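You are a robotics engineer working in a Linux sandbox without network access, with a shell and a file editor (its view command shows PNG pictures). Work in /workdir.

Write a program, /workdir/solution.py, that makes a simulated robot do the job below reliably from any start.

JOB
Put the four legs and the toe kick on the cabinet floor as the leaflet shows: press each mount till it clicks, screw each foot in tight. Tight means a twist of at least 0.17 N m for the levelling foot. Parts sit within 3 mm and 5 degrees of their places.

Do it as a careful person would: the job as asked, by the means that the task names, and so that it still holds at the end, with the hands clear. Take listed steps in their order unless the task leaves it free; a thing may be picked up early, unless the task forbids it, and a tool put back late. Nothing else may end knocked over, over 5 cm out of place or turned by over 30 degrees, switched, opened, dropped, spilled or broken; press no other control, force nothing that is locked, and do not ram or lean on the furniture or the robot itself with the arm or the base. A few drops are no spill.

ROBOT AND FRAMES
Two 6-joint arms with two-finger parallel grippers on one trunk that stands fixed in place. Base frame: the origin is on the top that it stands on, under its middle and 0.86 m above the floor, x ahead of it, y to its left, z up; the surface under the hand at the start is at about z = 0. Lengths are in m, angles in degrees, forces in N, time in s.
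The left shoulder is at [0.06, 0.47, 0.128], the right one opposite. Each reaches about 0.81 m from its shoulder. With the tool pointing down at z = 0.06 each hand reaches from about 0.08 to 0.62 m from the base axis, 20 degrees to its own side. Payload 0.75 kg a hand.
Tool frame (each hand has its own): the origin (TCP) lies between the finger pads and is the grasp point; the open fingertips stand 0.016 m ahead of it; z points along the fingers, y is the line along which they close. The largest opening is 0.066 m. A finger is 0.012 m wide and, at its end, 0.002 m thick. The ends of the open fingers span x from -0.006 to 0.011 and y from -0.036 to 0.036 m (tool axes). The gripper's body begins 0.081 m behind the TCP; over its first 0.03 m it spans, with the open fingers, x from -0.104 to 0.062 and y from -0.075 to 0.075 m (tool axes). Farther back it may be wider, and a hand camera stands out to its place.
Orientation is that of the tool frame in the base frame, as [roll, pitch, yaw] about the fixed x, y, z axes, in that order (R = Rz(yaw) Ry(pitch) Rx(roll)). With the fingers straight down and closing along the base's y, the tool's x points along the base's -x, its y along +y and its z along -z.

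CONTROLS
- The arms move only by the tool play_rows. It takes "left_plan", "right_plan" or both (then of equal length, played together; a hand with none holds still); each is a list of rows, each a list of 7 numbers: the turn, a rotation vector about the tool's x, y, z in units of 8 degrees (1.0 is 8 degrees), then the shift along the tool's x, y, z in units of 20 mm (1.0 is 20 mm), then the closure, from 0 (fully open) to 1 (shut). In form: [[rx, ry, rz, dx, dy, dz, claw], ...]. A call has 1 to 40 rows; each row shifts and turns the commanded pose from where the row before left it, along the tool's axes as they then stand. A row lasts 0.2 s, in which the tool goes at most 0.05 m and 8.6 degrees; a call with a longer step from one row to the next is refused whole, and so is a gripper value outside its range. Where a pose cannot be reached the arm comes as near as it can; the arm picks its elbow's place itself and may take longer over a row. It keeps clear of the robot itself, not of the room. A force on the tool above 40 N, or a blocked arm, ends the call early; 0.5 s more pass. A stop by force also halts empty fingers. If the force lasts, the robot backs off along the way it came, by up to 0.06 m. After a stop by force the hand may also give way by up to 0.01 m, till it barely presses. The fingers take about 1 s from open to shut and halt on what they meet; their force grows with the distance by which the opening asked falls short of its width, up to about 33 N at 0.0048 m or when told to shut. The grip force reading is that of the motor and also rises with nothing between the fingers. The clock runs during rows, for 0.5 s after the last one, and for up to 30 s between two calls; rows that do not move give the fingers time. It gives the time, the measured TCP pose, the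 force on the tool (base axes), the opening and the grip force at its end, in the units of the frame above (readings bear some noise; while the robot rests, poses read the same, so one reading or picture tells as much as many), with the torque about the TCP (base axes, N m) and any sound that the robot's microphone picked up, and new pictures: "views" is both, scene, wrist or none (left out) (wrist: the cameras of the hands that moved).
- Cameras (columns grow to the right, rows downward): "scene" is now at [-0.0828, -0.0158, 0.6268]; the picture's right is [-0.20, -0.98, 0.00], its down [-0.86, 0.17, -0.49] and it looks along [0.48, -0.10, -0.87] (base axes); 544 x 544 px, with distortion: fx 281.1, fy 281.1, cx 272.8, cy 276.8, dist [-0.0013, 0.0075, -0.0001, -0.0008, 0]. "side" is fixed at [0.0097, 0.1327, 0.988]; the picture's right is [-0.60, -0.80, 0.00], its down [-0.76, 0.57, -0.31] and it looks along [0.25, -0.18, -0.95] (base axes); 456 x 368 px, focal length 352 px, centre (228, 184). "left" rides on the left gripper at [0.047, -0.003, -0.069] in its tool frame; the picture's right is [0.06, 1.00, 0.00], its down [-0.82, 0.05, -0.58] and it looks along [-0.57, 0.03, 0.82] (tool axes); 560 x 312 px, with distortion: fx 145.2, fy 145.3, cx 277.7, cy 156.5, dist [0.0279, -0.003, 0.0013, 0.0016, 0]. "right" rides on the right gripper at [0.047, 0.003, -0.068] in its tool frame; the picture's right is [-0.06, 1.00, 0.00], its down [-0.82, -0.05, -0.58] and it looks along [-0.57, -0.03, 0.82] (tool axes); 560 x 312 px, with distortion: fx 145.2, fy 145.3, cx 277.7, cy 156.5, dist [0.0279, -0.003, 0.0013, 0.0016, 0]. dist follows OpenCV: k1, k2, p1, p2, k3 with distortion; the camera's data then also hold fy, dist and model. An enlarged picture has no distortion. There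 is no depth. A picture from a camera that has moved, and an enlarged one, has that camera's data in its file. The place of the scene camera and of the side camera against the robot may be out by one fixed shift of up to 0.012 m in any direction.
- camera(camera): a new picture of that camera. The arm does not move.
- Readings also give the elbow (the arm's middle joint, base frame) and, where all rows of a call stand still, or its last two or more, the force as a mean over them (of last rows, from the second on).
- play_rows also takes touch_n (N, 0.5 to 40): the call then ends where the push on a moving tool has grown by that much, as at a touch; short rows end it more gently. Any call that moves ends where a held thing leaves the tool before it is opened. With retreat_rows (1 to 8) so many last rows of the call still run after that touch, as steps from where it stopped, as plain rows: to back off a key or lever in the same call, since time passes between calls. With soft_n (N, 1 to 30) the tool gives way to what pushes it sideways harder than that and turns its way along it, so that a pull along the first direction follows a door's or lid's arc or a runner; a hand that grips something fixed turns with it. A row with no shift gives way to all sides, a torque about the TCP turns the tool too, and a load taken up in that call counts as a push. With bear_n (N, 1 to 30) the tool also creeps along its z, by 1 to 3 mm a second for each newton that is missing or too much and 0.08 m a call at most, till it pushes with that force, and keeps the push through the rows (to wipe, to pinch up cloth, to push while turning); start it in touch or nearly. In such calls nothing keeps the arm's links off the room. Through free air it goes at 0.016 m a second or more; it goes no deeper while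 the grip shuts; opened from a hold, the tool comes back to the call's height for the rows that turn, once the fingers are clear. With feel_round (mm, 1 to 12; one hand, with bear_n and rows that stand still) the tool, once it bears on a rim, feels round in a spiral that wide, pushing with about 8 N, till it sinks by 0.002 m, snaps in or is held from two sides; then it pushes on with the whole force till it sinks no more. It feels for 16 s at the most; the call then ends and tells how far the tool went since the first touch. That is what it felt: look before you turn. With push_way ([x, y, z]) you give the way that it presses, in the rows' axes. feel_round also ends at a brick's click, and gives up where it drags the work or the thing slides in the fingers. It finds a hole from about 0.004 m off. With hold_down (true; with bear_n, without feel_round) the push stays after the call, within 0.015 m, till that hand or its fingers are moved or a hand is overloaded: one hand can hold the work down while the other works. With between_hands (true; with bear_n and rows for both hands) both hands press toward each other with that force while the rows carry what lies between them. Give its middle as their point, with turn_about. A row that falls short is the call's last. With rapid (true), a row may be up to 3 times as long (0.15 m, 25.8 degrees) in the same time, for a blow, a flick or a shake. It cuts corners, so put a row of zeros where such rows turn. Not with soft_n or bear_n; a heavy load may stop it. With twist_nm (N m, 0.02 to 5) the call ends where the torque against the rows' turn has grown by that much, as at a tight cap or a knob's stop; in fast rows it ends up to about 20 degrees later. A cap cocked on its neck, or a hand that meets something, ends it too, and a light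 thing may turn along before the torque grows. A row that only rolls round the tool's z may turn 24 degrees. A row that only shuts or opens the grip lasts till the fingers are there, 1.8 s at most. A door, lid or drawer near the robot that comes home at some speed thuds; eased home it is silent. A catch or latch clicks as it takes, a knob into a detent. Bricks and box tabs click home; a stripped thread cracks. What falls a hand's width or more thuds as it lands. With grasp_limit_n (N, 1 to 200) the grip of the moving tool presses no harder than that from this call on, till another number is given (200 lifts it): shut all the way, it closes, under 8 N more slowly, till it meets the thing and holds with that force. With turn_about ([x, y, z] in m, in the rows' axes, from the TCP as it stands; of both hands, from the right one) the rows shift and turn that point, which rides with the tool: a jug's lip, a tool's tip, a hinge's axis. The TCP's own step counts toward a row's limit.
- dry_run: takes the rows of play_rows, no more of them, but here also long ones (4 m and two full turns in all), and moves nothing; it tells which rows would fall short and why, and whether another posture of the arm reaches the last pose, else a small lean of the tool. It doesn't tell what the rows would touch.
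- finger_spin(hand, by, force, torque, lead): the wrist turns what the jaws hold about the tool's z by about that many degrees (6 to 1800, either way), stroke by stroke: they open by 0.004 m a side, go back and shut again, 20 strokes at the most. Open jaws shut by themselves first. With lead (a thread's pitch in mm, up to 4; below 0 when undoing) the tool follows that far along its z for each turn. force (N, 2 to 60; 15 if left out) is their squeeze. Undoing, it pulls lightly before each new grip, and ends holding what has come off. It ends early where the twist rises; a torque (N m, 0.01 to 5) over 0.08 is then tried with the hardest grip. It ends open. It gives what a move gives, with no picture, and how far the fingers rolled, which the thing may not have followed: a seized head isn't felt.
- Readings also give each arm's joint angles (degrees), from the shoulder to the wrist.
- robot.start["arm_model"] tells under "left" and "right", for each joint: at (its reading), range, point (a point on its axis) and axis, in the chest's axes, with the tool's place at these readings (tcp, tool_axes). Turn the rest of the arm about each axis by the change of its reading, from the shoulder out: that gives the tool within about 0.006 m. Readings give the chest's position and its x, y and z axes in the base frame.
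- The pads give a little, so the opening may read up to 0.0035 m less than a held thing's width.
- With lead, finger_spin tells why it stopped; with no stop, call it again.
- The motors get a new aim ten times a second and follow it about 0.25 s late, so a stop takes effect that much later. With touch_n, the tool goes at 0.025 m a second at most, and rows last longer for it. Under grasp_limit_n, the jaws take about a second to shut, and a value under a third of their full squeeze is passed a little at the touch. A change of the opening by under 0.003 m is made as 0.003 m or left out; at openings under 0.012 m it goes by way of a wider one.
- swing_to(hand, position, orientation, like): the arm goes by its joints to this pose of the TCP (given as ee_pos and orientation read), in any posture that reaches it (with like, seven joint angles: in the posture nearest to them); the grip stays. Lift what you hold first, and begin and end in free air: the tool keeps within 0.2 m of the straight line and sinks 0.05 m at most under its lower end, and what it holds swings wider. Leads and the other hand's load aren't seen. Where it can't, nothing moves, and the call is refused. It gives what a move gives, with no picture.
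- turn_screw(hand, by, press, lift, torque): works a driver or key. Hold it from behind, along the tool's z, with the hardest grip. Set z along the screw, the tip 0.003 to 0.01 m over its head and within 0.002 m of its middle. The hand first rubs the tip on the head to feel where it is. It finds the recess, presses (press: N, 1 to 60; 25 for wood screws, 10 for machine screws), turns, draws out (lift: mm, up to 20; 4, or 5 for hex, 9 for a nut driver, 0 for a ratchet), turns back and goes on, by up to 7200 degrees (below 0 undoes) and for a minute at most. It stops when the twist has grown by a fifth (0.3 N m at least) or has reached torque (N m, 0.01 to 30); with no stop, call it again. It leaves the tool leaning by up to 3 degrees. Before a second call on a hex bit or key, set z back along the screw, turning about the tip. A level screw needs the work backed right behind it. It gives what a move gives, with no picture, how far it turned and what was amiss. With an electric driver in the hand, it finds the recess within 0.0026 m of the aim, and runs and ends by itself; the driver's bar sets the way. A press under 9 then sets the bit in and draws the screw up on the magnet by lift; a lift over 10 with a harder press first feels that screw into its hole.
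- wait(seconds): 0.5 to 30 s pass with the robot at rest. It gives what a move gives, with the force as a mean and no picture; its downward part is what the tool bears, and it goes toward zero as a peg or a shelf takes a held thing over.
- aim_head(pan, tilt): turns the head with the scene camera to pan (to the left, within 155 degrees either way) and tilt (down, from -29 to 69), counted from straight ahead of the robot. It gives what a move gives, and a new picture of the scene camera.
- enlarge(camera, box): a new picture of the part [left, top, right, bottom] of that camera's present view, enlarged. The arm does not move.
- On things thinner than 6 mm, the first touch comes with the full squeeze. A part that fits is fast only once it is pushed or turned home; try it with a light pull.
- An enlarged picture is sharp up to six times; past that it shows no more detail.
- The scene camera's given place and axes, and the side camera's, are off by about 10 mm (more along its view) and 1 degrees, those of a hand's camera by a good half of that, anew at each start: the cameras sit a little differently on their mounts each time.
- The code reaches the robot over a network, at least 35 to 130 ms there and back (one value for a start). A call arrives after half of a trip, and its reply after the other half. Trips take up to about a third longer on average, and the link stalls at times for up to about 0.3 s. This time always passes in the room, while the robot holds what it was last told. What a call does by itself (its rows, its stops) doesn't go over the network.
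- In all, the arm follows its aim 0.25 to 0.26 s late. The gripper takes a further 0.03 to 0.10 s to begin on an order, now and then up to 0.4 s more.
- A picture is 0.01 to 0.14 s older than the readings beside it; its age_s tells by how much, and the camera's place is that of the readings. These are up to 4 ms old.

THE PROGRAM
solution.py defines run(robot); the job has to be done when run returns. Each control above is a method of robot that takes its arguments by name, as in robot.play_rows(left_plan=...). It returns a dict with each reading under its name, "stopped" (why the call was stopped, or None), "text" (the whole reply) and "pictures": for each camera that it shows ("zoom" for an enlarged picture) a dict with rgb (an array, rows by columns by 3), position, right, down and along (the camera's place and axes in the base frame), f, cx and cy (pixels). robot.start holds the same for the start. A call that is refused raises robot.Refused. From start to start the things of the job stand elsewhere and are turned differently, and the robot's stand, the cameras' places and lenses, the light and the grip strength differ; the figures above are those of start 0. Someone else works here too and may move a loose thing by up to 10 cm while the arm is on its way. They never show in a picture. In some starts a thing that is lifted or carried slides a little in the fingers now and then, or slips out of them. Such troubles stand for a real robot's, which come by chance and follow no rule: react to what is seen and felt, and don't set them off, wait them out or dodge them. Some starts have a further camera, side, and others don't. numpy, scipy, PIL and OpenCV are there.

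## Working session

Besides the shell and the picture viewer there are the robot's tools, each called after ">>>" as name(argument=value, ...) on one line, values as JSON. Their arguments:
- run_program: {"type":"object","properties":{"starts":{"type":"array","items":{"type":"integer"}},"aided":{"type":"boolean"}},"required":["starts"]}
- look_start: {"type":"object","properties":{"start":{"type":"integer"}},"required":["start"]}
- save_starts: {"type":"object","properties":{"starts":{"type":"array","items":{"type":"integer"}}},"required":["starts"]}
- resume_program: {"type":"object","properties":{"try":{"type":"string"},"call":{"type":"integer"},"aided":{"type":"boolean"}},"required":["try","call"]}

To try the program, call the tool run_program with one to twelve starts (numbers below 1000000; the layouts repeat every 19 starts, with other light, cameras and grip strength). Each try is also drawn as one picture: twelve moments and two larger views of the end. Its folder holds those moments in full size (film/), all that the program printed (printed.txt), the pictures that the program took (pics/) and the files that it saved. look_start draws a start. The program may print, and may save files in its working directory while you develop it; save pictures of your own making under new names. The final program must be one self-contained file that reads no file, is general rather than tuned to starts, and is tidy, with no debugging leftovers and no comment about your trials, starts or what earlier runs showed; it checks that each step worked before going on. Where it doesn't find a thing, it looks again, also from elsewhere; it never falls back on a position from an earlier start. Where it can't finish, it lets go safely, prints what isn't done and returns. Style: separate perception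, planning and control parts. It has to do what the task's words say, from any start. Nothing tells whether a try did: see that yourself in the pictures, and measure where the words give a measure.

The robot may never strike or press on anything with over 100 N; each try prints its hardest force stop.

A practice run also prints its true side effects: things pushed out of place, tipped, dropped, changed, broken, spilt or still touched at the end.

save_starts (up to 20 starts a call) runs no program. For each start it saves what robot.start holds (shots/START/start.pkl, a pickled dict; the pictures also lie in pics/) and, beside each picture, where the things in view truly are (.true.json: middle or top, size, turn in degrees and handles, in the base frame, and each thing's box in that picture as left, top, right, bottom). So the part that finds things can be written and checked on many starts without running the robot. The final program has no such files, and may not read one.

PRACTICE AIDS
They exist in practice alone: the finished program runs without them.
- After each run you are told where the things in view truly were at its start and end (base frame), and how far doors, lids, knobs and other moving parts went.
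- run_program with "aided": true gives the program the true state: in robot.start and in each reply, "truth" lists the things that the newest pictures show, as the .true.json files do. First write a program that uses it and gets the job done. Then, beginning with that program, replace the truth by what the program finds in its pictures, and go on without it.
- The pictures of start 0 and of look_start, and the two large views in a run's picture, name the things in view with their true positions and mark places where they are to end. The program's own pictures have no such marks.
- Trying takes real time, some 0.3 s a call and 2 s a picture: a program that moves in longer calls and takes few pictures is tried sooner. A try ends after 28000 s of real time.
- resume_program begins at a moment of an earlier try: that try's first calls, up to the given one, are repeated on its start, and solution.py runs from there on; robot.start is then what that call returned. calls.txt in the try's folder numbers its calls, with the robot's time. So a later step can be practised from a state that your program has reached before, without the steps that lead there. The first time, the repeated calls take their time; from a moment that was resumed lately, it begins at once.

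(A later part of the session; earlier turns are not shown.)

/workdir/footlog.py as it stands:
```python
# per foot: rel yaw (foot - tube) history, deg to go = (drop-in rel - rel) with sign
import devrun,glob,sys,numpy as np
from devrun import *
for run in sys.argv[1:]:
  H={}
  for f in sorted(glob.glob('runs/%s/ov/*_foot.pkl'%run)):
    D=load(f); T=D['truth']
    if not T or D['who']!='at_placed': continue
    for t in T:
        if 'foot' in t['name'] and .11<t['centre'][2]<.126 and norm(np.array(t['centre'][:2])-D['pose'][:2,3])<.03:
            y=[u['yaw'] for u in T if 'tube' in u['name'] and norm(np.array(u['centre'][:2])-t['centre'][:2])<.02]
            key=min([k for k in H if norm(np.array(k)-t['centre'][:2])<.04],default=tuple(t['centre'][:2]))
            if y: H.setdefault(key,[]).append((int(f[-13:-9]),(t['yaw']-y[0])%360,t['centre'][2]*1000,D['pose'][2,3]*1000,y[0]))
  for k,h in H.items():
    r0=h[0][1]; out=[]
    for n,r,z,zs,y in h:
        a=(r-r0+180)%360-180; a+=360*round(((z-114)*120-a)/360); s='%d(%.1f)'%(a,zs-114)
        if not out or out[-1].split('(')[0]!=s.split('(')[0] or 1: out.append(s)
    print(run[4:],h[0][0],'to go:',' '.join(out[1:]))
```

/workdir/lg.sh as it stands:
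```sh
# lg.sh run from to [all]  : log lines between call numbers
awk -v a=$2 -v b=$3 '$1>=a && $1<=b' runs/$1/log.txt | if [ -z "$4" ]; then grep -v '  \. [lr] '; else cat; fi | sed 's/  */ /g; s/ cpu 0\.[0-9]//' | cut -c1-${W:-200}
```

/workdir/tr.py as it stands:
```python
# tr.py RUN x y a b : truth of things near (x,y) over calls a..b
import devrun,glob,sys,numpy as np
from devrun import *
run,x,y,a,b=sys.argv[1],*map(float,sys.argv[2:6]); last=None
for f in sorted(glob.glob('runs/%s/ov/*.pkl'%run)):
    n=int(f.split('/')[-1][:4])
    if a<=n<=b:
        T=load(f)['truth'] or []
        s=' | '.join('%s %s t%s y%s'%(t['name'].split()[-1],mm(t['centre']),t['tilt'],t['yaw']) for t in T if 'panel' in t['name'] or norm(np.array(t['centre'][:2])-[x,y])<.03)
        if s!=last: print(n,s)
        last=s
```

>>> run_program(starts=[6,9,15,18,1,14,16,4], aided=true)

```text
start 6: the program ran to its end; ended at 1319 s after 967 calls; force stops 0; side effects: none; picture: runs/032_start6/film.png
truly, at the start (base frame, m): cabinet floor panel middle [0.279, 0.008, 0.023], turned -92.0 degrees; leg tube middle [0.323, 0.184, 0.054], turned 103.0 degrees; leg tube middle [0.281, -0.172, 0.054], turned -8.0 degrees; leg tube middle [0.388, 0.249, 0.054], turned 139.0 degrees; leg tube middle [0.345, -0.253, 0.054], turned -92.0 degrees; toe kick middle [0.45, 0.002, 0.054], turned -92.0 degrees; leg mount middle [0.224, 0.205, 0.034], turned 82.0 degrees; levelling foot middle [0.457, 0.221, 0.031], turned -14.0 degrees; leg mount middle [0.155, -0.253, 0.034], turned -100.0 degrees; levelling foot middle [0.401, -0.193, 0.032], turned -92.0 degrees; leg mount middle [0.271, 0.291, 0.036], turned -19.0 degrees; levelling foot middle [0.452, 0.338, 0.017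], turned -4.0 degrees; leg mount middle [0.28, -0.257, 0.034], turned 50.0 degrees; levelling foot middle [0.506, -0.282, 0.017], turned 16.0 degrees; plinth legs kit board middle [0.323, 0.006, 0.018], turned -92.0 degrees; plinth legs leaflet middle [0.624, 0.01, 0.133], turned -90.0 degrees
truly, at the end (base frame, m): cabinet floor panel middle [0.279, 0.007, 0.023], turned -92.0 degrees; leg tube middle [0.327, 0.106, 0.078], turned -103.0 degrees; leg tube middle [0.321, -0.094, 0.078], turned 163.0 degrees; leg tube middle [0.203, 0.11, 0.078], turned 37.0 degrees; leg tube middle [0.196, -0.09, 0.078], turned -130.0 degrees; toe kick middle [0.338, 0.005, 0.072], turned -92.0 degrees; leg mount middle [0.202, 0.11, 0.041], turned 55.0 degrees; levelling foot middle [0.327, 0.106, 0.114], turned 95.0 degrees; leg mount middle [0.196, -0.09, 0.041], turned -126.0 degrees; levelling foot middle [0.321, -0.094, 0.114], turned 102.0 degrees; leg mount middle [0.327, 0.106, 0.041], turned -33.0 degrees; levelling foot middle [0.196, -0.09, 0.114], turned 105.0 degrees; leg mount middle [0.321, -0.094, 0.041], turned 52.0 degrees; levelling foot middle [0.203, 0.11, 0.114], turned 19.0 degrees; bored cabinet door middle [0.325, 0.6, 0.01], turned -90.0 degrees; cup hinge middle [0.567, 0.458, 0.022], turned -92.0 degrees
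Trouble: the foot is not in its seat.
mount: done
tube: done
toe kick: done
foot: done

start 9: the program ran to its end; ended at 1465 s after 1121 calls; force stops 0; side effects: none; picture: runs/032_start9/film.png
truly, at the start (base frame, m): cabinet floor panel middle [0.216, 0.028, 0.023], turned 178.0 degrees; leg tube middle [0.441, 0.111, 0.054], turned 173.0 degrees; leg tube middle [0.515, -0.135, 0.054], turned -48.0 degrees; leg tube middle [0.584, 0.24, 0.042], turned -68.0 degrees; leg tube middle [0.412, 0.035, 0.054], turned 11.0 degrees; toe kick middle [0.512, 0.06, 0.054], turned -90.0 degrees; leg mount middle [0.26, 0.206, 0.034], turned 71.0 degrees; levelling foot middle [0.436, 0.248, 0.031], turned -107.0 degrees; leg mount middle [0.218, -0.19, 0.034], turned -54.0 degrees; levelling foot middle [0.424, -0.112, 0.03], turned 31.0 degrees; leg mount middle [0.351, 0.335, 0.034], turned -119.0 degrees; levelling foot middle [0.499, 0.386, 0.017], turned 138.0 degrees; leg mount middle [0.406, -0.207, 0.034], turned -80.0 degrees; levelling foot middle [0.523, -0.198, 0.032], turned -90.0 degrees; plinth legs kit board middle [0.385, 0.06, 0.018], turned -90.0 degrees; plinth legs leaflet middle [0.685, 0.06, 0.133], turned -90.0 degrees
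truly, at the end (base frame, m): cabinet floor panel middle [0.317, 0.109, 0.023], turned 178.0 degrees; leg tube middle [0.22, 0.192, 0.078], turned -167.0 degrees; leg tube middle [0.216, 0.067, 0.078], turned -107.0 degrees; leg tube middle [0.416, 0.061, 0.078], turned -172.0 degrees; leg tube middle [0.42, 0.186, 0.078], turned -57.0 degrees; toe kick middle [0.316, 0.05, 0.072], turned 178.0 degrees; leg mount middle [0.42, 0.186, 0.04], turned 66.0 degrees; levelling foot middle [0.42, 0.186, 0.114], turned 165.0 degrees; leg mount middle [0.416, 0.061, 0.04], turned -60.0 degrees; levelling foot middle [0.216, 0.067, 0.114], turned 22.0 degrees; leg mount middle [0.22, 0.192, 0.04], turned -164.0 degrees; levelling foot middle [0.22, 0.192, 0.114], turned -168.0 degrees; leg mount middle [0.216, 0.067, 0.04], turned -59.0 degrees; levelling foot middle [0.416, 0.061, 0.114], turned 120.0 degrees; bored cabinet door middle [0.375, 0.65, 0.01], turned -90.0 degrees
Trouble: the mount is not where it seemed to be.
Trouble: the foot is not in its seat.
mount: done
tube: done
toe kick: done
foot: done

start 15: the program ran to its end; ended at 1340 s after 1050 calls; force stops 0; side effects: none; picture: runs/032_start15/film.png
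truly, at the start (base frame, m): cabinet floor panel middle [0.291, -0.04, 0.023], turned -90.0 degrees; leg tube middle [0.287, 0.152, 0.054], turned 133.0 degrees; leg tube middle [0.486, -0.239, 0.054], turned -74.0 degrees; leg tube middle [0.365, 0.218, 0.054], turned -90.0 degrees; leg tube middle [0.318, -0.313, 0.054], turned -117.0 degrees; toe kick middle [0.462, -0.04, 0.054], turned -90.0 degrees; leg mount middle [0.146, 0.192, 0.02], turned -155.0 degrees; levelling foot middle [0.419, 0.157, 0.032], turned -90.0 degrees; leg mount middle [0.18, -0.281, 0.034], turned -178.0 degrees; levelling foot middle [0.419, -0.237, 0.032], turned -90.0 degrees; leg mount middle [0.276, 0.295, 0.02], turned -69.0 degrees; levelling foot middle [0.519, 0.215, 0.023], turned 145.0 degrees; leg mount middle [0.257, -0.298, 0.035], turned -90.0 degrees; levelling foot middle [0.491, -0.324, 0.033], turned -30.0 degrees; plinth legs kit board middle [0.335, -0.04, 0.018], turned -90.0 degrees; plinth legs leaflet middle [0.635, -0.04, 0.133], turned -90.0 degrees
truly, at the end (base frame, m): cabinet floor panel middle [0.29, -0.039, 0.023], turned -90.0 degrees; leg tube middle [0.335, 0.061, 0.078], turned -99.0 degrees; leg tube middle [0.334, -0.139, 0.078], turned 31.0 degrees; leg tube middle [0.21, 0.062, 0.078], turned 71.0 degrees; leg tube middle [0.209, -0.138, 0.078], turned 82.0 degrees; toe kick middle [0.349, -0.04, 0.072], turned -90.0 degrees; leg mount middle [0.21, 0.062, 0.041], turned -176.0 degrees; levelling foot middle [0.21, 0.062, 0.114], turned 74.0 degrees; leg mount middle [0.209, -0.138, 0.041], turned 172.0 degrees; levelling foot middle [0.333, -0.14, 0.114], turned 19.0 degrees; leg mount middle [0.335, 0.061, 0.041], turned -78.0 degrees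; levelling foot middle [0.335, 0.06, 0.114], turned -60.0 degrees; leg mount middle [0.334, -0.139, 0.041], turned -105.0 degrees; levelling foot middle [0.209, -0.138, 0.114], turned 165.0 degrees; bored cabinet door middle [0.325, 0.55, 0.01], turned -90.0 degrees; cup hinge middle [0.567, 0.408, 0.022], turned -92.0 degrees
mount: done
tube: done
toe kick: done
foot: done

start 18: the program ran to its end; ended at 1750 s after 1220 calls; force stops 0; side effects: none; picture: runs/032_start18/film.png
truly, at the start (base frame, m): cabinet floor panel middle [0.338, 0.07, 0.023], turned -89.0 degrees; leg tube middle [0.348, 0.297, 0.054], turned 174.0 degrees; leg tube middle [0.361, -0.127, 0.054], turned -89.0 degrees; leg tube middle [0.398, 0.337, 0.054], turned 86.0 degrees; leg tube middle [0.385, -0.178, 0.054], turned 123.0 degrees; toe kick middle [0.51, 0.073, 0.054], turned -89.0 degrees; leg mount middle [0.247, 0.265, 0.035], turned -89.0 degrees; levelling foot middle [0.463, 0.269, 0.032], turned -89.0 degrees; leg mount middle [0.183, -0.118, 0.025], turned 50.0 degrees; levelling foot middle [0.538, -0.114, 0.03], turned 101.0 degrees; leg mount middle [0.267, 0.349, 0.036], turned -97.0 degrees; levelling foot middle [0.512, 0.357, 0.033], turned -81.0 degrees; leg mount middle [0.308, -0.189, 0.035], turned -89.0 degrees; levelling foot middle [0.524, -0.185, 0.032], turned -89.0 degrees; plinth legs kit board middle [0.382, 0.071, 0.018], turned -89.0 degrees; cup hinge middle [0.62, 0.435, 0.022], turned -95.0 degrees
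truly, at the end (base frame, m): cabinet floor panel middle [0.335, 0.049, 0.023], turned -85.0 degrees; leg tube middle [0.372, 0.152, 0.078], turned -172.0 degrees; leg tube middle [0.388, -0.047, 0.078], turned 20.0 degrees; leg tube middle [0.248, 0.142, 0.078], turned -140.0 degrees; leg tube middle [0.264, -0.057, 0.078], turned 88.0 degrees; toe kick middle [0.395, 0.054, 0.072], turned -85.0 degrees; leg mount middle [0.372, 0.152, 0.041], turned -107.0 degrees; levelling foot middle [0.372, 0.152, 0.114], turned -75.0 degrees; leg mount middle [0.388, -0.047, 0.041], turned -81.0 degrees; levelling foot middle [0.388, -0.047, 0.114], turned -123.0 degrees; leg mount middle [0.247, 0.142, 0.041], turned -143.0 degrees; levelling foot middle [0.248, 0.142, 0.114], turned 39.0 degrees; leg mount middle [0.264, -0.057, 0.041], turned -89.0 degrees; levelling foot middle [0.264, -0.057, 0.114], turned -99.0 degrees; bored cabinet door middle [0.375, 0.65, 0.01], turned -90.0 degrees
Trouble: the foot sticks.
Trouble: the foot sticks.
Trouble: the foot sticks.
Trouble: the foot sticks.
Trouble: the foot sticks.
Trouble: the foot is not where it seemed to be.
Trouble: the foot is not where it seemed to be.
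mount: done
tube: done
toe kick: done
foot: done

start 1: the program ran to its end; ended at 1226 s after 931 calls; force stops 0; side effects: none; picture: runs/032_start1/film.png
truly, at the start (base frame, m): cabinet floor panel middle [0.238, -0.03, 0.023], turned -180.0 degrees; leg tube middle [0.356, 0.156, 0.054], turned -106.0 degrees; leg tube middle [0.504, -0.267, 0.054], turned -150.0 degrees; leg tube middle [0.351, 0.232, 0.054], turned 145.0 degrees; leg tube middle [0.365, -0.298, 0.054], turned -90.0 degrees; toe kick middle [0.462, -0.04, 0.054], turned -90.0 degrees; leg mount middle [0.181, 0.202, 0.034], turned -2.0 degrees; levelling foot middle [0.419, 0.157, 0.032], turned -90.0 degrees; leg mount middle [0.148, -0.267, 0.02], turned -155.0 degrees; levelling foot middle [0.419, -0.237, 0.032], turned -90.0 degrees; leg mount middle [0.257, 0.218, 0.035], turned -90.0 degrees; levelling foot middle [0.473, 0.218, 0.032], turned -90.0 degrees; leg mount middle [0.257, -0.298, 0.035], turned -90.0 degrees; levelling foot middle [0.435, -0.314, 0.031], turned -96.0 degrees; plinth legs kit board middle [0.335, -0.04, 0.018], turned -90.0 degrees; plinth legs leaflet middle [0.635, -0.04, 0.133], turned -90.0 degrees
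truly, at the end (base frame, m): cabinet floor panel middle [0.28, -0.029, 0.023], turned -179.0 degrees; leg tube middle [0.378, 0.053, 0.078], turned -104.0 degrees; leg tube middle [0.381, -0.072, 0.078], turned -91.0 degrees; leg tube middle [0.178, 0.048, 0.078], turned 85.0 degrees; leg tube middle [0.181, -0.077, 0.078], turned 14.0 degrees; toe kick middle [0.28, -0.089, 0.072], turned -179.0 degrees; leg mount middle [0.378, 0.053, 0.04], turned -13.0 degrees; levelling foot middle [0.178, 0.048, 0.114], turned -141.0 degrees; leg mount middle [0.381, -0.072, 0.04], turned -170.0 degrees; levelling foot middle [0.181, -0.077, 0.114], turned 51.0 degrees; leg mount middle [0.178, 0.048, 0.04], turned -124.0 degrees; levelling foot middle [0.378, 0.053, 0.114], turned -108.0 degrees; leg mount middle [0.181, -0.077, 0.04], turned -97.0 degrees; levelling foot middle [0.381, -0.072, 0.114], turned 42.0 degrees; bored cabinet door middle [0.325, 0.55, 0.01], turned -90.0 degrees; cup hinge middle [0.567, 0.408, 0.022], turned -92.0 degrees
mount: done
tube: done
toe kick: done
foot: done

start 14: the program ran to its end; ended at 1200 s after 928 calls; force stops 0; side effects: none; picture: runs/032_start14/film.png
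truly, at the start (base frame, m): cabinet floor panel middle [0.295, 0.009, 0.023], turned -90.0 degrees; leg tube middle [0.355, 0.209, 0.054], turned 173.0 degrees; leg tube middle [0.347, -0.264, 0.054], turned 147.0 degrees; leg tube middle [0.355, 0.282, 0.054], turned -138.0 degrees; leg tube middle [0.407, -0.249, 0.054], turned -160.0 degrees; toe kick middle [0.467, 0.007, 0.054], turned -90.0 degrees; leg mount middle [0.155, 0.236, 0.026], turned 137.0 degrees; levelling foot middle [0.425, 0.205, 0.032], turned -90.0 degrees; leg mount middle [0.206, -0.188, 0.035], turned -90.0 degrees; levelling foot middle [0.422, -0.189, 0.032], turned -90.0 degrees; leg mount middle [0.263, 0.267, 0.035], turned -90.0 degrees; levelling foot middle [0.479, 0.265, 0.032], turned -90.0 degrees; leg mount middle [0.302, -0.19, 0.034], turned -135.0 degrees; levelling foot middle [0.503, -0.265, 0.031], turned 95.0 degrees; plinth legs kit board middle [0.339, 0.008, 0.018], turned -90.0 degrees; plinth legs leaflet middle [0.635, 0.01, 0.133], turned -90.0 degrees
truly, at the end (base frame, m): cabinet floor panel middle [0.296, 0.009, 0.023], turned -91.0 degrees; leg tube middle [0.342, 0.109, 0.078], turned -118.0 degrees; leg tube middle [0.215, -0.09, 0.078], turned 170.0 degrees; leg tube middle [0.217, 0.11, 0.078], turned 167.0 degrees; leg tube middle [0.34, -0.091, 0.078], turned -140.0 degrees; toe kick middle [0.356, 0.008, 0.072], turned -91.0 degrees; leg mount middle [0.342, 0.108, 0.041], turned -162.0 degrees; levelling foot middle [0.217, 0.11, 0.114], turned -148.0 degrees; leg mount middle [0.34, -0.092, 0.041], turned -107.0 degrees; levelling foot middle [0.34, -0.091, 0.114], turned -98.0 degrees; leg mount middle [0.217, 0.11, 0.041], turned -123.0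 degrees; levelling foot middle [0.342, 0.109, 0.114], turned -92.0 degrees; leg mount middle [0.215, -0.09, 0.041], turned -146.0 degrees; levelling foot middle [0.215, -0.09, 0.114], turned 139.0 degrees; bored cabinet door middle [0.325, 0.6, 0.01], turned -90.0 degrees; cup hinge middle [0.567, 0.458, 0.022], turned -92.0 degrees
mount: done
tube: done
toe kick: done
foot: done

start 16: the program ran to its end; ended at 1205 s after 953 calls; force stops 0; side effects: none; picture: runs/032_start16/film.png
truly, at the start (base frame, m): cabinet floor panel middle [0.323, 0.039, 0.023], turned -91.0 degrees; leg tube middle [0.513, 0.246, 0.054], turned -102.0 degrees; leg tube middle [0.375, -0.141, 0.054], turned -123.0 degrees; leg tube middle [0.201, 0.236, 0.054], turned 160.0 degrees; leg tube middle [0.408, -0.216, 0.054], turned -169.0 degrees; toe kick middle [0.495, 0.037, 0.054], turned -91.0 degrees; leg mount middle [0.274, 0.263, 0.035], turned 147.0 degrees; levelling foot middle [0.454, 0.234, 0.032], turned -91.0 degrees; leg mount middle [0.232, -0.156, 0.035], turned -91.0 degrees; levelling foot middle [0.448, -0.16, 0.032], turned -91.0 degrees; leg mount middle [0.22, 0.36, 0.024], turned -172.0 degrees; levelling foot middle [0.466, 0.309, 0.03], turned -85.0 degrees; leg mount middle [0.329, -0.22, 0.034], turned 99.0 degrees; levelling foot middle [0.515, -0.189, 0.031], turned 2.0 degrees; plinth legs kit board middle [0.367, 0.039, 0.018], turned -91.0 degrees; plinth legs leaflet middle [0.668, 0.08, 0.133], turned -87.0 degrees
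truly, at the end (base frame, m): cabinet floor panel middle [0.324, 0.039, 0.023], turned -91.0 degrees; leg tube middle [0.371, 0.138, 0.078], turned -31.0 degrees; leg tube middle [0.367, -0.062, 0.078], turned 92.0 degrees; leg tube middle [0.247, 0.14, 0.078], turned 153.0 degrees; leg tube middle [0.242, -0.059, 0.078], turned 34.0 degrees; toe kick middle [0.384, 0.037, 0.072], turned -91.0 degrees; leg mount middle [0.247, 0.141, 0.041], turned 128.0 degrees; levelling foot middle [0.247, 0.14, 0.115], turned -119.0 degrees; leg mount middle [0.242, -0.059, 0.041], turned -99.0 degrees; levelling foot middle [0.367, -0.062, 0.114], turned 132.0 degrees; leg mount middle [0.372, 0.138, 0.041], turned 146.0 degrees; levelling foot middle [0.371, 0.138, 0.114], turned -10.0 degrees; leg mount middle [0.367, -0.062, 0.041], turned 107.0 degrees; levelling foot middle [0.242, -0.059, 0.114], turned -143.0 degrees; bored cabinet door middle [0.375, 0.65, 0.01], turned -90.0 degrees
Trouble: the hand met something on its way.
mount: done
tube: done
toe kick: done
foot: done

start 4: the program ran to its end; ended at 1261 s after 1021 calls; force stops 0; side effects: none; picture: runs/032_start4/film.png
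truly, at the start (base frame, m): cabinet floor panel middle [0.291, 0.01, 0.023], turned -90.0 degrees; leg tube middle [0.318, 0.242, 0.054], turned -175.0 degrees; leg tube middle [0.33, -0.207, 0.054], turned -113.0 degrees; leg tube middle [0.268, 0.183, 0.054], turned 70.0 degrees; leg tube middle [0.386, -0.255, 0.054], turned 100.0 degrees; toe kick middle [0.462, 0.01, 0.054], turned -90.0 degrees; leg mount middle [0.15, 0.216, 0.02], turned 49.0 degrees; levelling foot middle [0.419, 0.207, 0.032], turned -90.0 degrees; leg mount middle [0.167, -0.253, 0.034], turned 147.0 degrees; levelling foot middle [0.419, -0.187, 0.032], turned -90.0 degrees; leg mount middle [0.257, 0.268, 0.035], turned -90.0 degrees; levelling foot middle [0.465, 0.33, 0.017], turned 128.0 degrees; leg mount middle [0.257, -0.248, 0.035], turned -90.0 degrees; levelling foot middle [0.473, -0.248, 0.032], turned -90.0 degrees; plinth legs kit board middle [0.335, 0.01, 0.018], turned -90.0 degrees; plinth legs leaflet middle [0.633, -0.014, 0.133], turned -91.0 degrees
truly, at the end (base frame, m): cabinet floor panel middle [0.292, 0.009, 0.023], turned -90.0 degrees; leg tube middle [0.212, 0.109, 0.078], turned 162.0 degrees; leg tube middle [0.337, -0.091, 0.078], turned 92.0 degrees; leg tube middle [0.336, 0.109, 0.078], turned 95.0 degrees; leg tube middle [0.211, -0.091, 0.078], turned 54.0 degrees; toe kick middle [0.351, 0.009, 0.072], turned -90.0 degrees; leg mount middle [0.212, 0.109, 0.041], turned 36.0 degrees; levelling foot middle [0.212, 0.109, 0.114], turned -117.0 degrees; leg mount middle [0.211, -0.091, 0.041], turned 135.0 degrees; levelling foot middle [0.211, -0.091, 0.114], turned -141.0 degrees; leg mount middle [0.337, 0.109, 0.041], turned -117.0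 degrees; levelling foot middle [0.336, 0.109, 0.114], turned 3.0 degrees; leg mount middle [0.336, -0.091, 0.041], turned -100.0 degrees; levelling foot middle [0.337, -0.091, 0.114], turned -171.0 degrees; bored cabinet door middle [0.325, 0.6, 0.01], turned -90.0 degrees; cup hinge middle [0.567, 0.458, 0.022], turned -92.0 degrees
Trouble: the hand met something on its way.
Trouble: no grasp of the foot was found.
mount: done
tube: done
toe kick: done
foot: done
```

```bash
cd /workdir; python final.py 032_start{6,9,15,18,1,14,16,4}; python footlog.py 032_start{6,9,15,18,1,14,16,4} | sed 's/(.\{3,4\})//g' | awk '{printf "%s %s: ", $1,$2; for(i=NF-3;i<=NF;i++) printf "%s ", $i; printf "| "} NR%4==0 {print ""}'; grep -c straighten runs/032*/log.txt; n=$(grep -m1 'foot sticks' runs/032_start18/log.txt | awk '{print $1}'); W=150 sh lg.sh 032_start18 $((n-14)) $((n+2)) all
```

```text
032_start6 0967 h0 1/0/0° 0/0/0° 0/0/0° | h1 1/0/0° 0/0/0° 0/0/0° | h2 0/0/0° 0/0/0° 0/0/0° | h3 1/0/0° 1/0/0° 1/0/0° | kick z0 0° dyaw 0
032_start9 1121 h0 1/-1/0° 0/0/0° 0/0/0° | h1 1/-1/0° 0/0/0° 0/0/0° | h2 0/-1/0° 0/0/0° 0/0/0° | h3 1/-1/0° 0/0/0° 0/0/0° | kick z0 0° dyaw 0
032_start15 1050 h0 1/0/0° 0/0/1° 1/0/1° | h1 0/0/0° 0/0/0° 1/0/0° | h2 1/0/0° 0/0/0° 0/0/0° | h3 1/0/0° 0/0/0° 0/0/0° | kick z0 0° dyaw 0
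032_start18 1220 h0 1/0/0° 0/0/0° 0/0/0° | h1 1/0/0° 0/0/0° 0/0/0° | h2 1/0/0° 0/0/0° 0/0/0° | h3 1/0/0° 1/0/0° 1/0/0° | kick z0 0° dyaw 0
032_start1 0931 h0 1/-1/0° 0/0/0° 0/0/0° | h1 0/-1/0° 0/0/0° 0/0/0° | h2 1/-1/0° 0/0/0° 0/0/0° | h3 1/-1/0° 0/0/0° 0/0/0° | kick z0 0° dyaw 0
032_start14 0928 h0 1/0/0° 1/0/0° 1/0/0° | h1 1/0/0° 1/0/0° 1/0/0° | h2 1/0/0° 0/0/0° 0/0/0° | h3 1/0/0° 0/0/0° 0/0/0° | kick z0 0° dyaw 0
032_start16 0953 h0 0/0/0° 0/0/0° 0/0/0° | h1 1/0/0° 1/0/0° 1/0/0° | h2 1/0/0° 0/0/0° 0/0/0° | h3 1/0/0° 1/0/1° 1/1/1° | kick z0 0° dyaw 0
032_start4 1021 h0 1/0/0° 1/0/0° 1/0/0° | h1 0/0/0° 1/0/0° 1/0/0° | h2 1/0/0° 0/0/1° 0/0/1° | h3 0/0/0° 0/0/0° 0/0/0° | kick z0 0° dyaw 0
start6 528: 16 0 0 0 | start6 642: 15 0 0 0 | start6 744: 8 3 0 0 | start6 862: -1 -1 -1 -1 | 
start9 690: 4 3 3 1 | start9 841: 174 7 -1 -1 | start9 928: 0 1 1 1 | start9 1051: 223 11 4 4 | 
start15 520: 0 0 1 1 | start15 679: -9 -13 -15 -15 | start15 824: 1 4 4 4 | start15 964: 16 8 4 4 | 
start18 585: 10 2 1 1 | start18 706: 13 1 3 3 | start18 820: 12 0 0 0 | start18 1139: 6 0 -1 -1 | 
start1 535: 92 5 1 1 | start1 620: 7 0 -1 -1 | start1 728: 0 0 0 1 | start1 842: 1 -1 0 0 | 
start14 503: 93 -11 -16 -16 | start14 586: -1 0 0 0 | start14 713: 94 -9 -13 -13 | start14 810: 4 0 1 1 | 
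start16 552: 92 9 -1 -1 | start16 639: 2 0 -1 -1 | start16 755: 19 2 0 0 | start16 857: 0 0 0 0 | 
start4 546: -1 0 -1 -1 | start4 664: -1 1 1 1 | start4 786: 1 1 0 0 | start4 921: -1 1 -1 -1 | 
runs/032_start1/log.txt:1
runs/032_start14/log.txt:0
runs/032_start15/log.txt:1
runs/032_start16/log.txt:0
runs/032_start18/log.txt:0
runs/032_start4/log.txt:1
runs/032_start6/log.txt:0
runs/032_start9/log.txt:1
 894 1181.8 . r 3 [ 260.6 -414.1 277.7] 2.8° q6 -2 F [ 2.2 -0.7 2. ] tz 0.15 gap 65.5 
 895 1185.8 . l 17 [527. 369.3 126.7] 2.6° q6 41 F [-9.7 1. -1.7] tz 0.1 gap 65.8 
 896 1185.8 LOC at_loose foot share 0.81/93 at [523.4 364.9 30.8] tilt 0.3 d [-3.9 -0.7 0.2] 0.3° TRUE [512. 357. 32.] tilt 2 yaw -78.0 err [11.4 7.9 
 896 1185.8 plan pick Move(1.7 left [523.3 365. 52.8]/0°/131 66 [foot@[523. 365. 31.]/0° foot@[ 0. 0. 22.]/179°]) cpu 1.0
 897 1188.6 . l 4 [522.6 367. 88.5] 0.1° q6 39 F [ 1.7 -0.2 2.8] tz -0.09 gap 65.8 
 898 1188.6 LOC at_loose foot share 0.87/99 at [523.3 364.3 30.6] tilt 0.3 d [-0.1 -0.6 -0.2] 0.3° TRUE [512. 357. 32.] tilt 2 yaw -78.0 err [11.3 7.3
 898 1188.6 close_in left [523.3 364.4 52.6]/0°/131 
 898 1188.6 approach [523.3 364.4 52.6]/0°/131 [-0.0, 0.0, 0.035] 3 0.001 
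 899 1190.0 . l 3 [523.5 362.7 75.4] 0.7° q6 38 F [ 1.7 -0.4 4. ] tz -0.12 gap 65.8 
 900 1191.2 . l 3 [523.6 364.5 63.6] 0.1° q6 39 F [ 1.8 -0.8 3. ] tz 0.13 gap 65.8 
 901 1192.4 . l 3 [523. 365. 53.5] 0.2° q6 39 F [1.5 0.4 3.4] tz -0.08 gap 65.8 
 901 1192.4 grip 0 
 902 1193.9 . l 1 [522.7 364.9 53.3] 0.2° q6 39 F [-0.2 0.5 3.5] tz -0.06 gap 50.0 
 902 1193.9 work_loose left foot@[523. 365. 31.]/0° 
 903 1195.1 . l 3 [517.3 367.6 58.1] 2.2° q6 38 F [ -6.6 1.7 -19.4] tz 0.06 gap 50.0 
 904 1196.1 . l 2 [521.7 365.4 53.9] 0.4° q6 39 F [ 8.2 -0.8 -9.6] tz 0.15 gap 50.0 
 904 1196.1 wriggle [522.7 364.9 73.3]/0°/131 
 905 1204.5 . l 39 [520.7 365.8 61.6] 1.2° q6 39 F [ -5.1 1.6 -20.2] tz -0.02 gap 50.0 
 906 1205.5 . l 2 [523.1 365.1 54.9] 0.4° q6 39 F [ 8.4 -0.2 -12.9] tz -0.07 gap 50.0 
 906 1205.5 relax 
 907 1206.5 . l 2 [523.1 365. 54.9] 0.5° q6 39 F [ 3.2 -0.8 -2.8] tz 0.04 gap 50.0 
 907 1206.5 grip 0.066 
 908 1207.5 . l 1 [522.6 365.7 55.2] 0.5° q6 39 F [ 0.4 -0.8 -1.6] tz 0.0 gap 66.1 
 908 1207.5 !! TROUBLE the foot sticks
 908 1207.5 back_off 
 908 1207.5 relax 
 909 1208.5 . l 2 [522.6 365.7 55.3] 0.5° q6 39 F [ 2. -1.3 0. ] tz 0.03 gap 66.1 
 909 1208.5 withdraw left [-0.0, 0.0, 0.05] 
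 910 1210.3 . l 6 [521. 367.6 104.5] 0.6° q6 38 F [-1.1 0.5 -4.3] tz -0.08 gap 66.1 
 910 1210.3 take_stock foot 
```

```bash
cd /workdir; W=150 sh lg.sh 032_start18 911 1110 all | awk '/work_loose/ {p=6} /LOC at_loose|HUNT|TROUBLE|LOC in_hand/ {print; next} p>0 {print; p--}' | cut -c1-150 | head -80; python tr.py 032_start18 .512 .357 0 1110 | cut -c1-120 | awk -F'|' '{print $1 substr($2,1,60)}' | sed 's/panel.*y-8..0//' | uniq -f1 | head -20
```

```text
 922 1229.7 LOC at_loose foot share 0.80/93 at [523.6 364.8 31.5] tilt 0.3 d [-4.6 -1. 0.8] 0.3° TRUE [512. 356. 33.] tilt 3 yaw -78.0 err [11.6 8.8 -
 924 1235.5 LOC at_loose foot share 0.78/79 at [523.6 364.6 32.1] tilt 0.1 d [ 0. -0.2 0.6] 0.1° TRUE [512. 356. 33.] tilt 3 yaw -78.0 err [11.6 8.6 -
 926 1238.6 LOC at_loose foot share 0.75/72 at [523.7 364.3 31.9] tilt 0.1 d [ 0. -0.4 -0.1] 0.1° TRUE [512. 356. 33.] tilt 3 yaw -78.0 err [11.7 8.3 
 930 1244.2 work_loose left foot@[524. 365. 32.]/0° 
 931 1245.5 . l 3 [522.9 363.6 59.3] 21.0° q6 28 F [ -9.7 2.2 -20.6] tz 0.1 gap 50.0 
 932 1246.5 . l 2 [526.5 362.2 53.7] 19.6° q6 28 F [ 8.5 -2.2 -14.6] tz -0.03 gap 50.0 
 932 1246.5 wriggle [526.2 362.1 72.6]/19°/137 
 933 1254.9 . l 39 [524.6 362.8 59. ] 20.5° q6 28 F [ -3.7 2.3 -20.7] tz -0.04 gap 50.0 
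 934 1255.9 . l 2 [527.1 361.9 57.3] 19.8° q6 28 F [ 6.6 0.4 -14.7] tz -0.13 gap 50.0 
 936 1257.9 !! TROUBLE the foot sticks
 950 1280.0 LOC at_loose foot share 0.75/87 at [523.8 364.5 31.9] tilt 0.3 d [-6.5 -2. 1.1] 0.3° TRUE [512. 356. 35.] tilt 3 yaw -78.0 err [11.8 8.5 -
 952 1283.7 LOC at_loose foot share 0.74/81 at [524.1 364.4 33.2] tilt 0.2 d [ 0.2 -0. 1.3] 0.2° TRUE [512. 356. 35.] tilt 3 yaw -78.0 err [12.1 8.4 -
 958 1291.2 work_loose left foot@[525. 364. 32.]/1° 
 959 1292.4 . l 3 [516.8 366.7 55.9] 8.7° q6 106 F [ -1. 2.1 -19.9] tz 0.11 gap 50.8 
 960 1293.4 . l 2 [520. 365.4 53.8] 8.7° q6 106 F [ 9.5 -2. -9.2] tz 0.02 gap 50.8 
 960 1293.4 wriggle [523.8 363.1 73.4]/9°/56 
 961 1301.8 . l 39 [523.4 363.4 61.3] 8.6° q6 106 F [ -4.1 2.4 -20.4] tz -0.02 gap 50.8 
 962 1302.8 . l 2 [524.4 362.9 55.2] 9.3° q6 105 F [ 8.5 -1.4 -11.8] tz -0.02 gap 50.8 
 964 1304.8 !! TROUBLE the foot sticks
 978 1326.6 LOC at_loose foot share 0.53/60 at [523.7 364.2 30.8] tilt 0.2 d [-8.9 -2.8 0. ] 0.2° TRUE [513. 356. 36.] tilt 4 yaw -78.0 err [10.7 8.2 
 978 1326.6 LOC at_loose foot share 0.77/89 at [525. 364.1 34.2] tilt 3.3 d [-7.6 -2.9 3.4] 0.9° TRUE [513. 356. 36.] tilt 4 yaw -78.0 err [12. 8.1 -1
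 980 1334.9 LOC at_loose foot share 0.77/90 at [525. 364. 34.7] tilt 0.3 d [-0.1 -0.2 0.4] 0.3° TRUE [513. 356. 36.] tilt 4 yaw -78.0 err [12. 8. -1.3
 982 1337.8 LOC at_loose foot share 0.77/89 at [525.2 363.7 34.8] tilt 0.2 d [ 0.2 -0.3 0.1] 0.2° TRUE [513. 356. 36.] tilt 4 yaw -78.0 err [12.2 7.7 
 987 1344.2 work_loose left foot@[525. 364. 34.]/0° 
 988 1345.4 . l 3 [518.6 367. 60.1] 2.5° q6 -15 F [ -8.2 2.5 -18.8] tz 0.09 gap 50.4 
 989 1346.4 . l 2 [524. 364.6 56.2] 0.7° q6 -15 F [ 6.4 0.8 -12.1] tz -0.02 gap 50.4 
 989 1346.4 wriggle [524.7 363.9 76. ]/0°/-174 
 990 1354.8 . l 39 [523. 364.8 64.4] 1.3° q6 -15 F [ -7.2 4.8 -19.1] tz -0.15 gap 50.4 
 991 1355.8 . l 2 [526.7 363. 58.7] 0.8° q6 -15 F [ 4.9 -0.6 -13.5] tz 0.12 gap 50.4 
 993 1357.8 !! TROUBLE the foot sticks
1007 1382.9 LOC at_loose foot share 0.46/53 at [526. 363.4 30.7] tilt 0.2 d [-9.7 -3.5 -0.2] 0.2° TRUE [515. 355. 38.] tilt 4 yaw -78.0 err [11. 8.4 -
1007 1382.9 LOC at_loose foot share 0.86/101 at [527.5 363.3 36.5] tilt 3.7 d [-8.2 -3.7 5.7] 1.1° TRUE [515. 355. 38.] tilt 4 yaw -78.0 err [12.5 8.3
1009 1386.3 LOC at_loose foot share 0.71/82 at [527. 363.7 36.9] tilt 0.2 d [-0.5 0.4 0.4] 0.2° TRUE [515. 355. 38.] tilt 4 yaw -78.0 err [12. 8.7 -1.
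1009 1386.3 LOC at_loose foot share 0.85/97 at [526.8 363.1 36.3] tilt 3.7 d [-0.7 -0.2 -0.3] 0.3° TRUE [515. 355. 38.] tilt 4 yaw -78.0 err [11.8 8.1
1015 1394.2 work_loose left foot@[527. 362. 35.]/3° 
1016 1395.2 . l 2 [527.6 362.9 57. ] 0.3° q6 132 F [-8.3 3.7 -0.7] tz -0.11 gap 50.4 
1017 1396.6 . l 4 [521.6 366. 61.7] 2.7° q6 131 F [ -1.5 2.3 -20. ] tz 0.16 gap 50.4 
1018 1397.6 . l 2 [524.3 364.9 57.5] 0.9° q6 132 F [ 13. -0.4 -12. ] tz 0.2 gap 50.4 
1018 1397.6 wriggle [526.9 361.9 78.6]/0°/38 
1019 1406.0 . l 39 [527.8 362.6 68.1] 0.7° q6 132 F [ -4.8 3.6 -21.1] tz -0.05 gap 50.4 
1022 1409.0 !! TROUBLE the foot sticks
1036 1438.7 HUNT foot share 0.67/46 at [292.3 -55.7 79.4] tilt 13.6 d [-38. 6.9 29.2] cpu 12.4 TRUE [264. -57. 114.] tilt 0 yaw -99.0 err [ 28.3 1.3 -
1036 1438.7 !! TROUBLE the foot is not where it seemed to be
1070 1502.9 LOC at_loose foot share 0.32/35 at [526.4 362.3 31.7] tilt 0.1 d [-9.7 -3.5 0.8] 0.1° TRUE [516. 355. 39.] tilt 6 yaw -78.0 err [10.4 7.3 
1070 1502.9 LOC at_loose foot share 0.58/66 at [528.5 363.4 36.4] tilt 2.7 d [-7.6 -2.4 5.6] 2.1° TRUE [516. 355. 39.] tilt 6 yaw -78.0 err [12.5 8.4 
1070 1502.9 !! TROUBLE the foot is not where it seemed to be
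1104 1559.4 HUNT foot share 0.84/99 at [527.9 363.2 37.4] tilt 5.9 d [-8.7 -3. 6.5] cpu 1.9 TRUE [516. 355. 39.] tilt 6 yaw -78.0 err [11.9 8.2 -1.6]
1107 1572.2 LOC at_loose foot share 0.67/75 at [528.7 363.5 37.1] tilt 0.1 d [ 0.8 0.3 -0.3] 0.1° TRUE [516. 355. 39.] tilt 6 yaw -78.0 err [12.7 8.5 
1107 1572.2 LOC at_loose foot share 0.84/98 at [528.3 362.7 37.2] tilt 5.6 d [ 0.4 -0.5 -0.2] 0.8° TRUE [516. 355. 39.] tilt 6 yaw -78.0 err [12.3 7.7
1109 1575.3 LOC at_loose foot share 0.68/78 at [528.7 363.6 36.9] tilt 0.2 d [ 0.4 0.9 -0.4] 0.2° TRUE [516. 355. 39.] tilt 6 yaw -78.0 err [12.7 8.6 
1109 1575.3 LOC at_loose foot share 0.83/96 at [528.2 362.8 37.6] tilt 6.1 d [-0. 0.1 0.4] 0.6° TRUE [516. 355. 39.] tilt 6 yaw -78.0 err [12.2 7.8 -1
11 
71   foot [512. 357.  33.] t2 y-79.0
92   foot [512. 357.  33.] t2 y-78.0
622   foot [512. 357.  32.] t2 y-78.0
647   foot [512. 356.  32.] t2 y-78.0
756   foot [512. 357.  32.] t2 y-78.0
853   foot [512. 356.  32.] t2 y-78.0
860   foot [512. 357.  32.] t2 y-78.0
920   foot [512. 356.  33.] t3 y-78.0
948   foot [512. 356.  35.] t3 y-78.0
976   foot [513. 356.  36.] t4 y-78.0
1005   foot [515. 355.  38.] t4 y-78.0
1034   foot [516. 355.  39.] t6 y-78.0
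```

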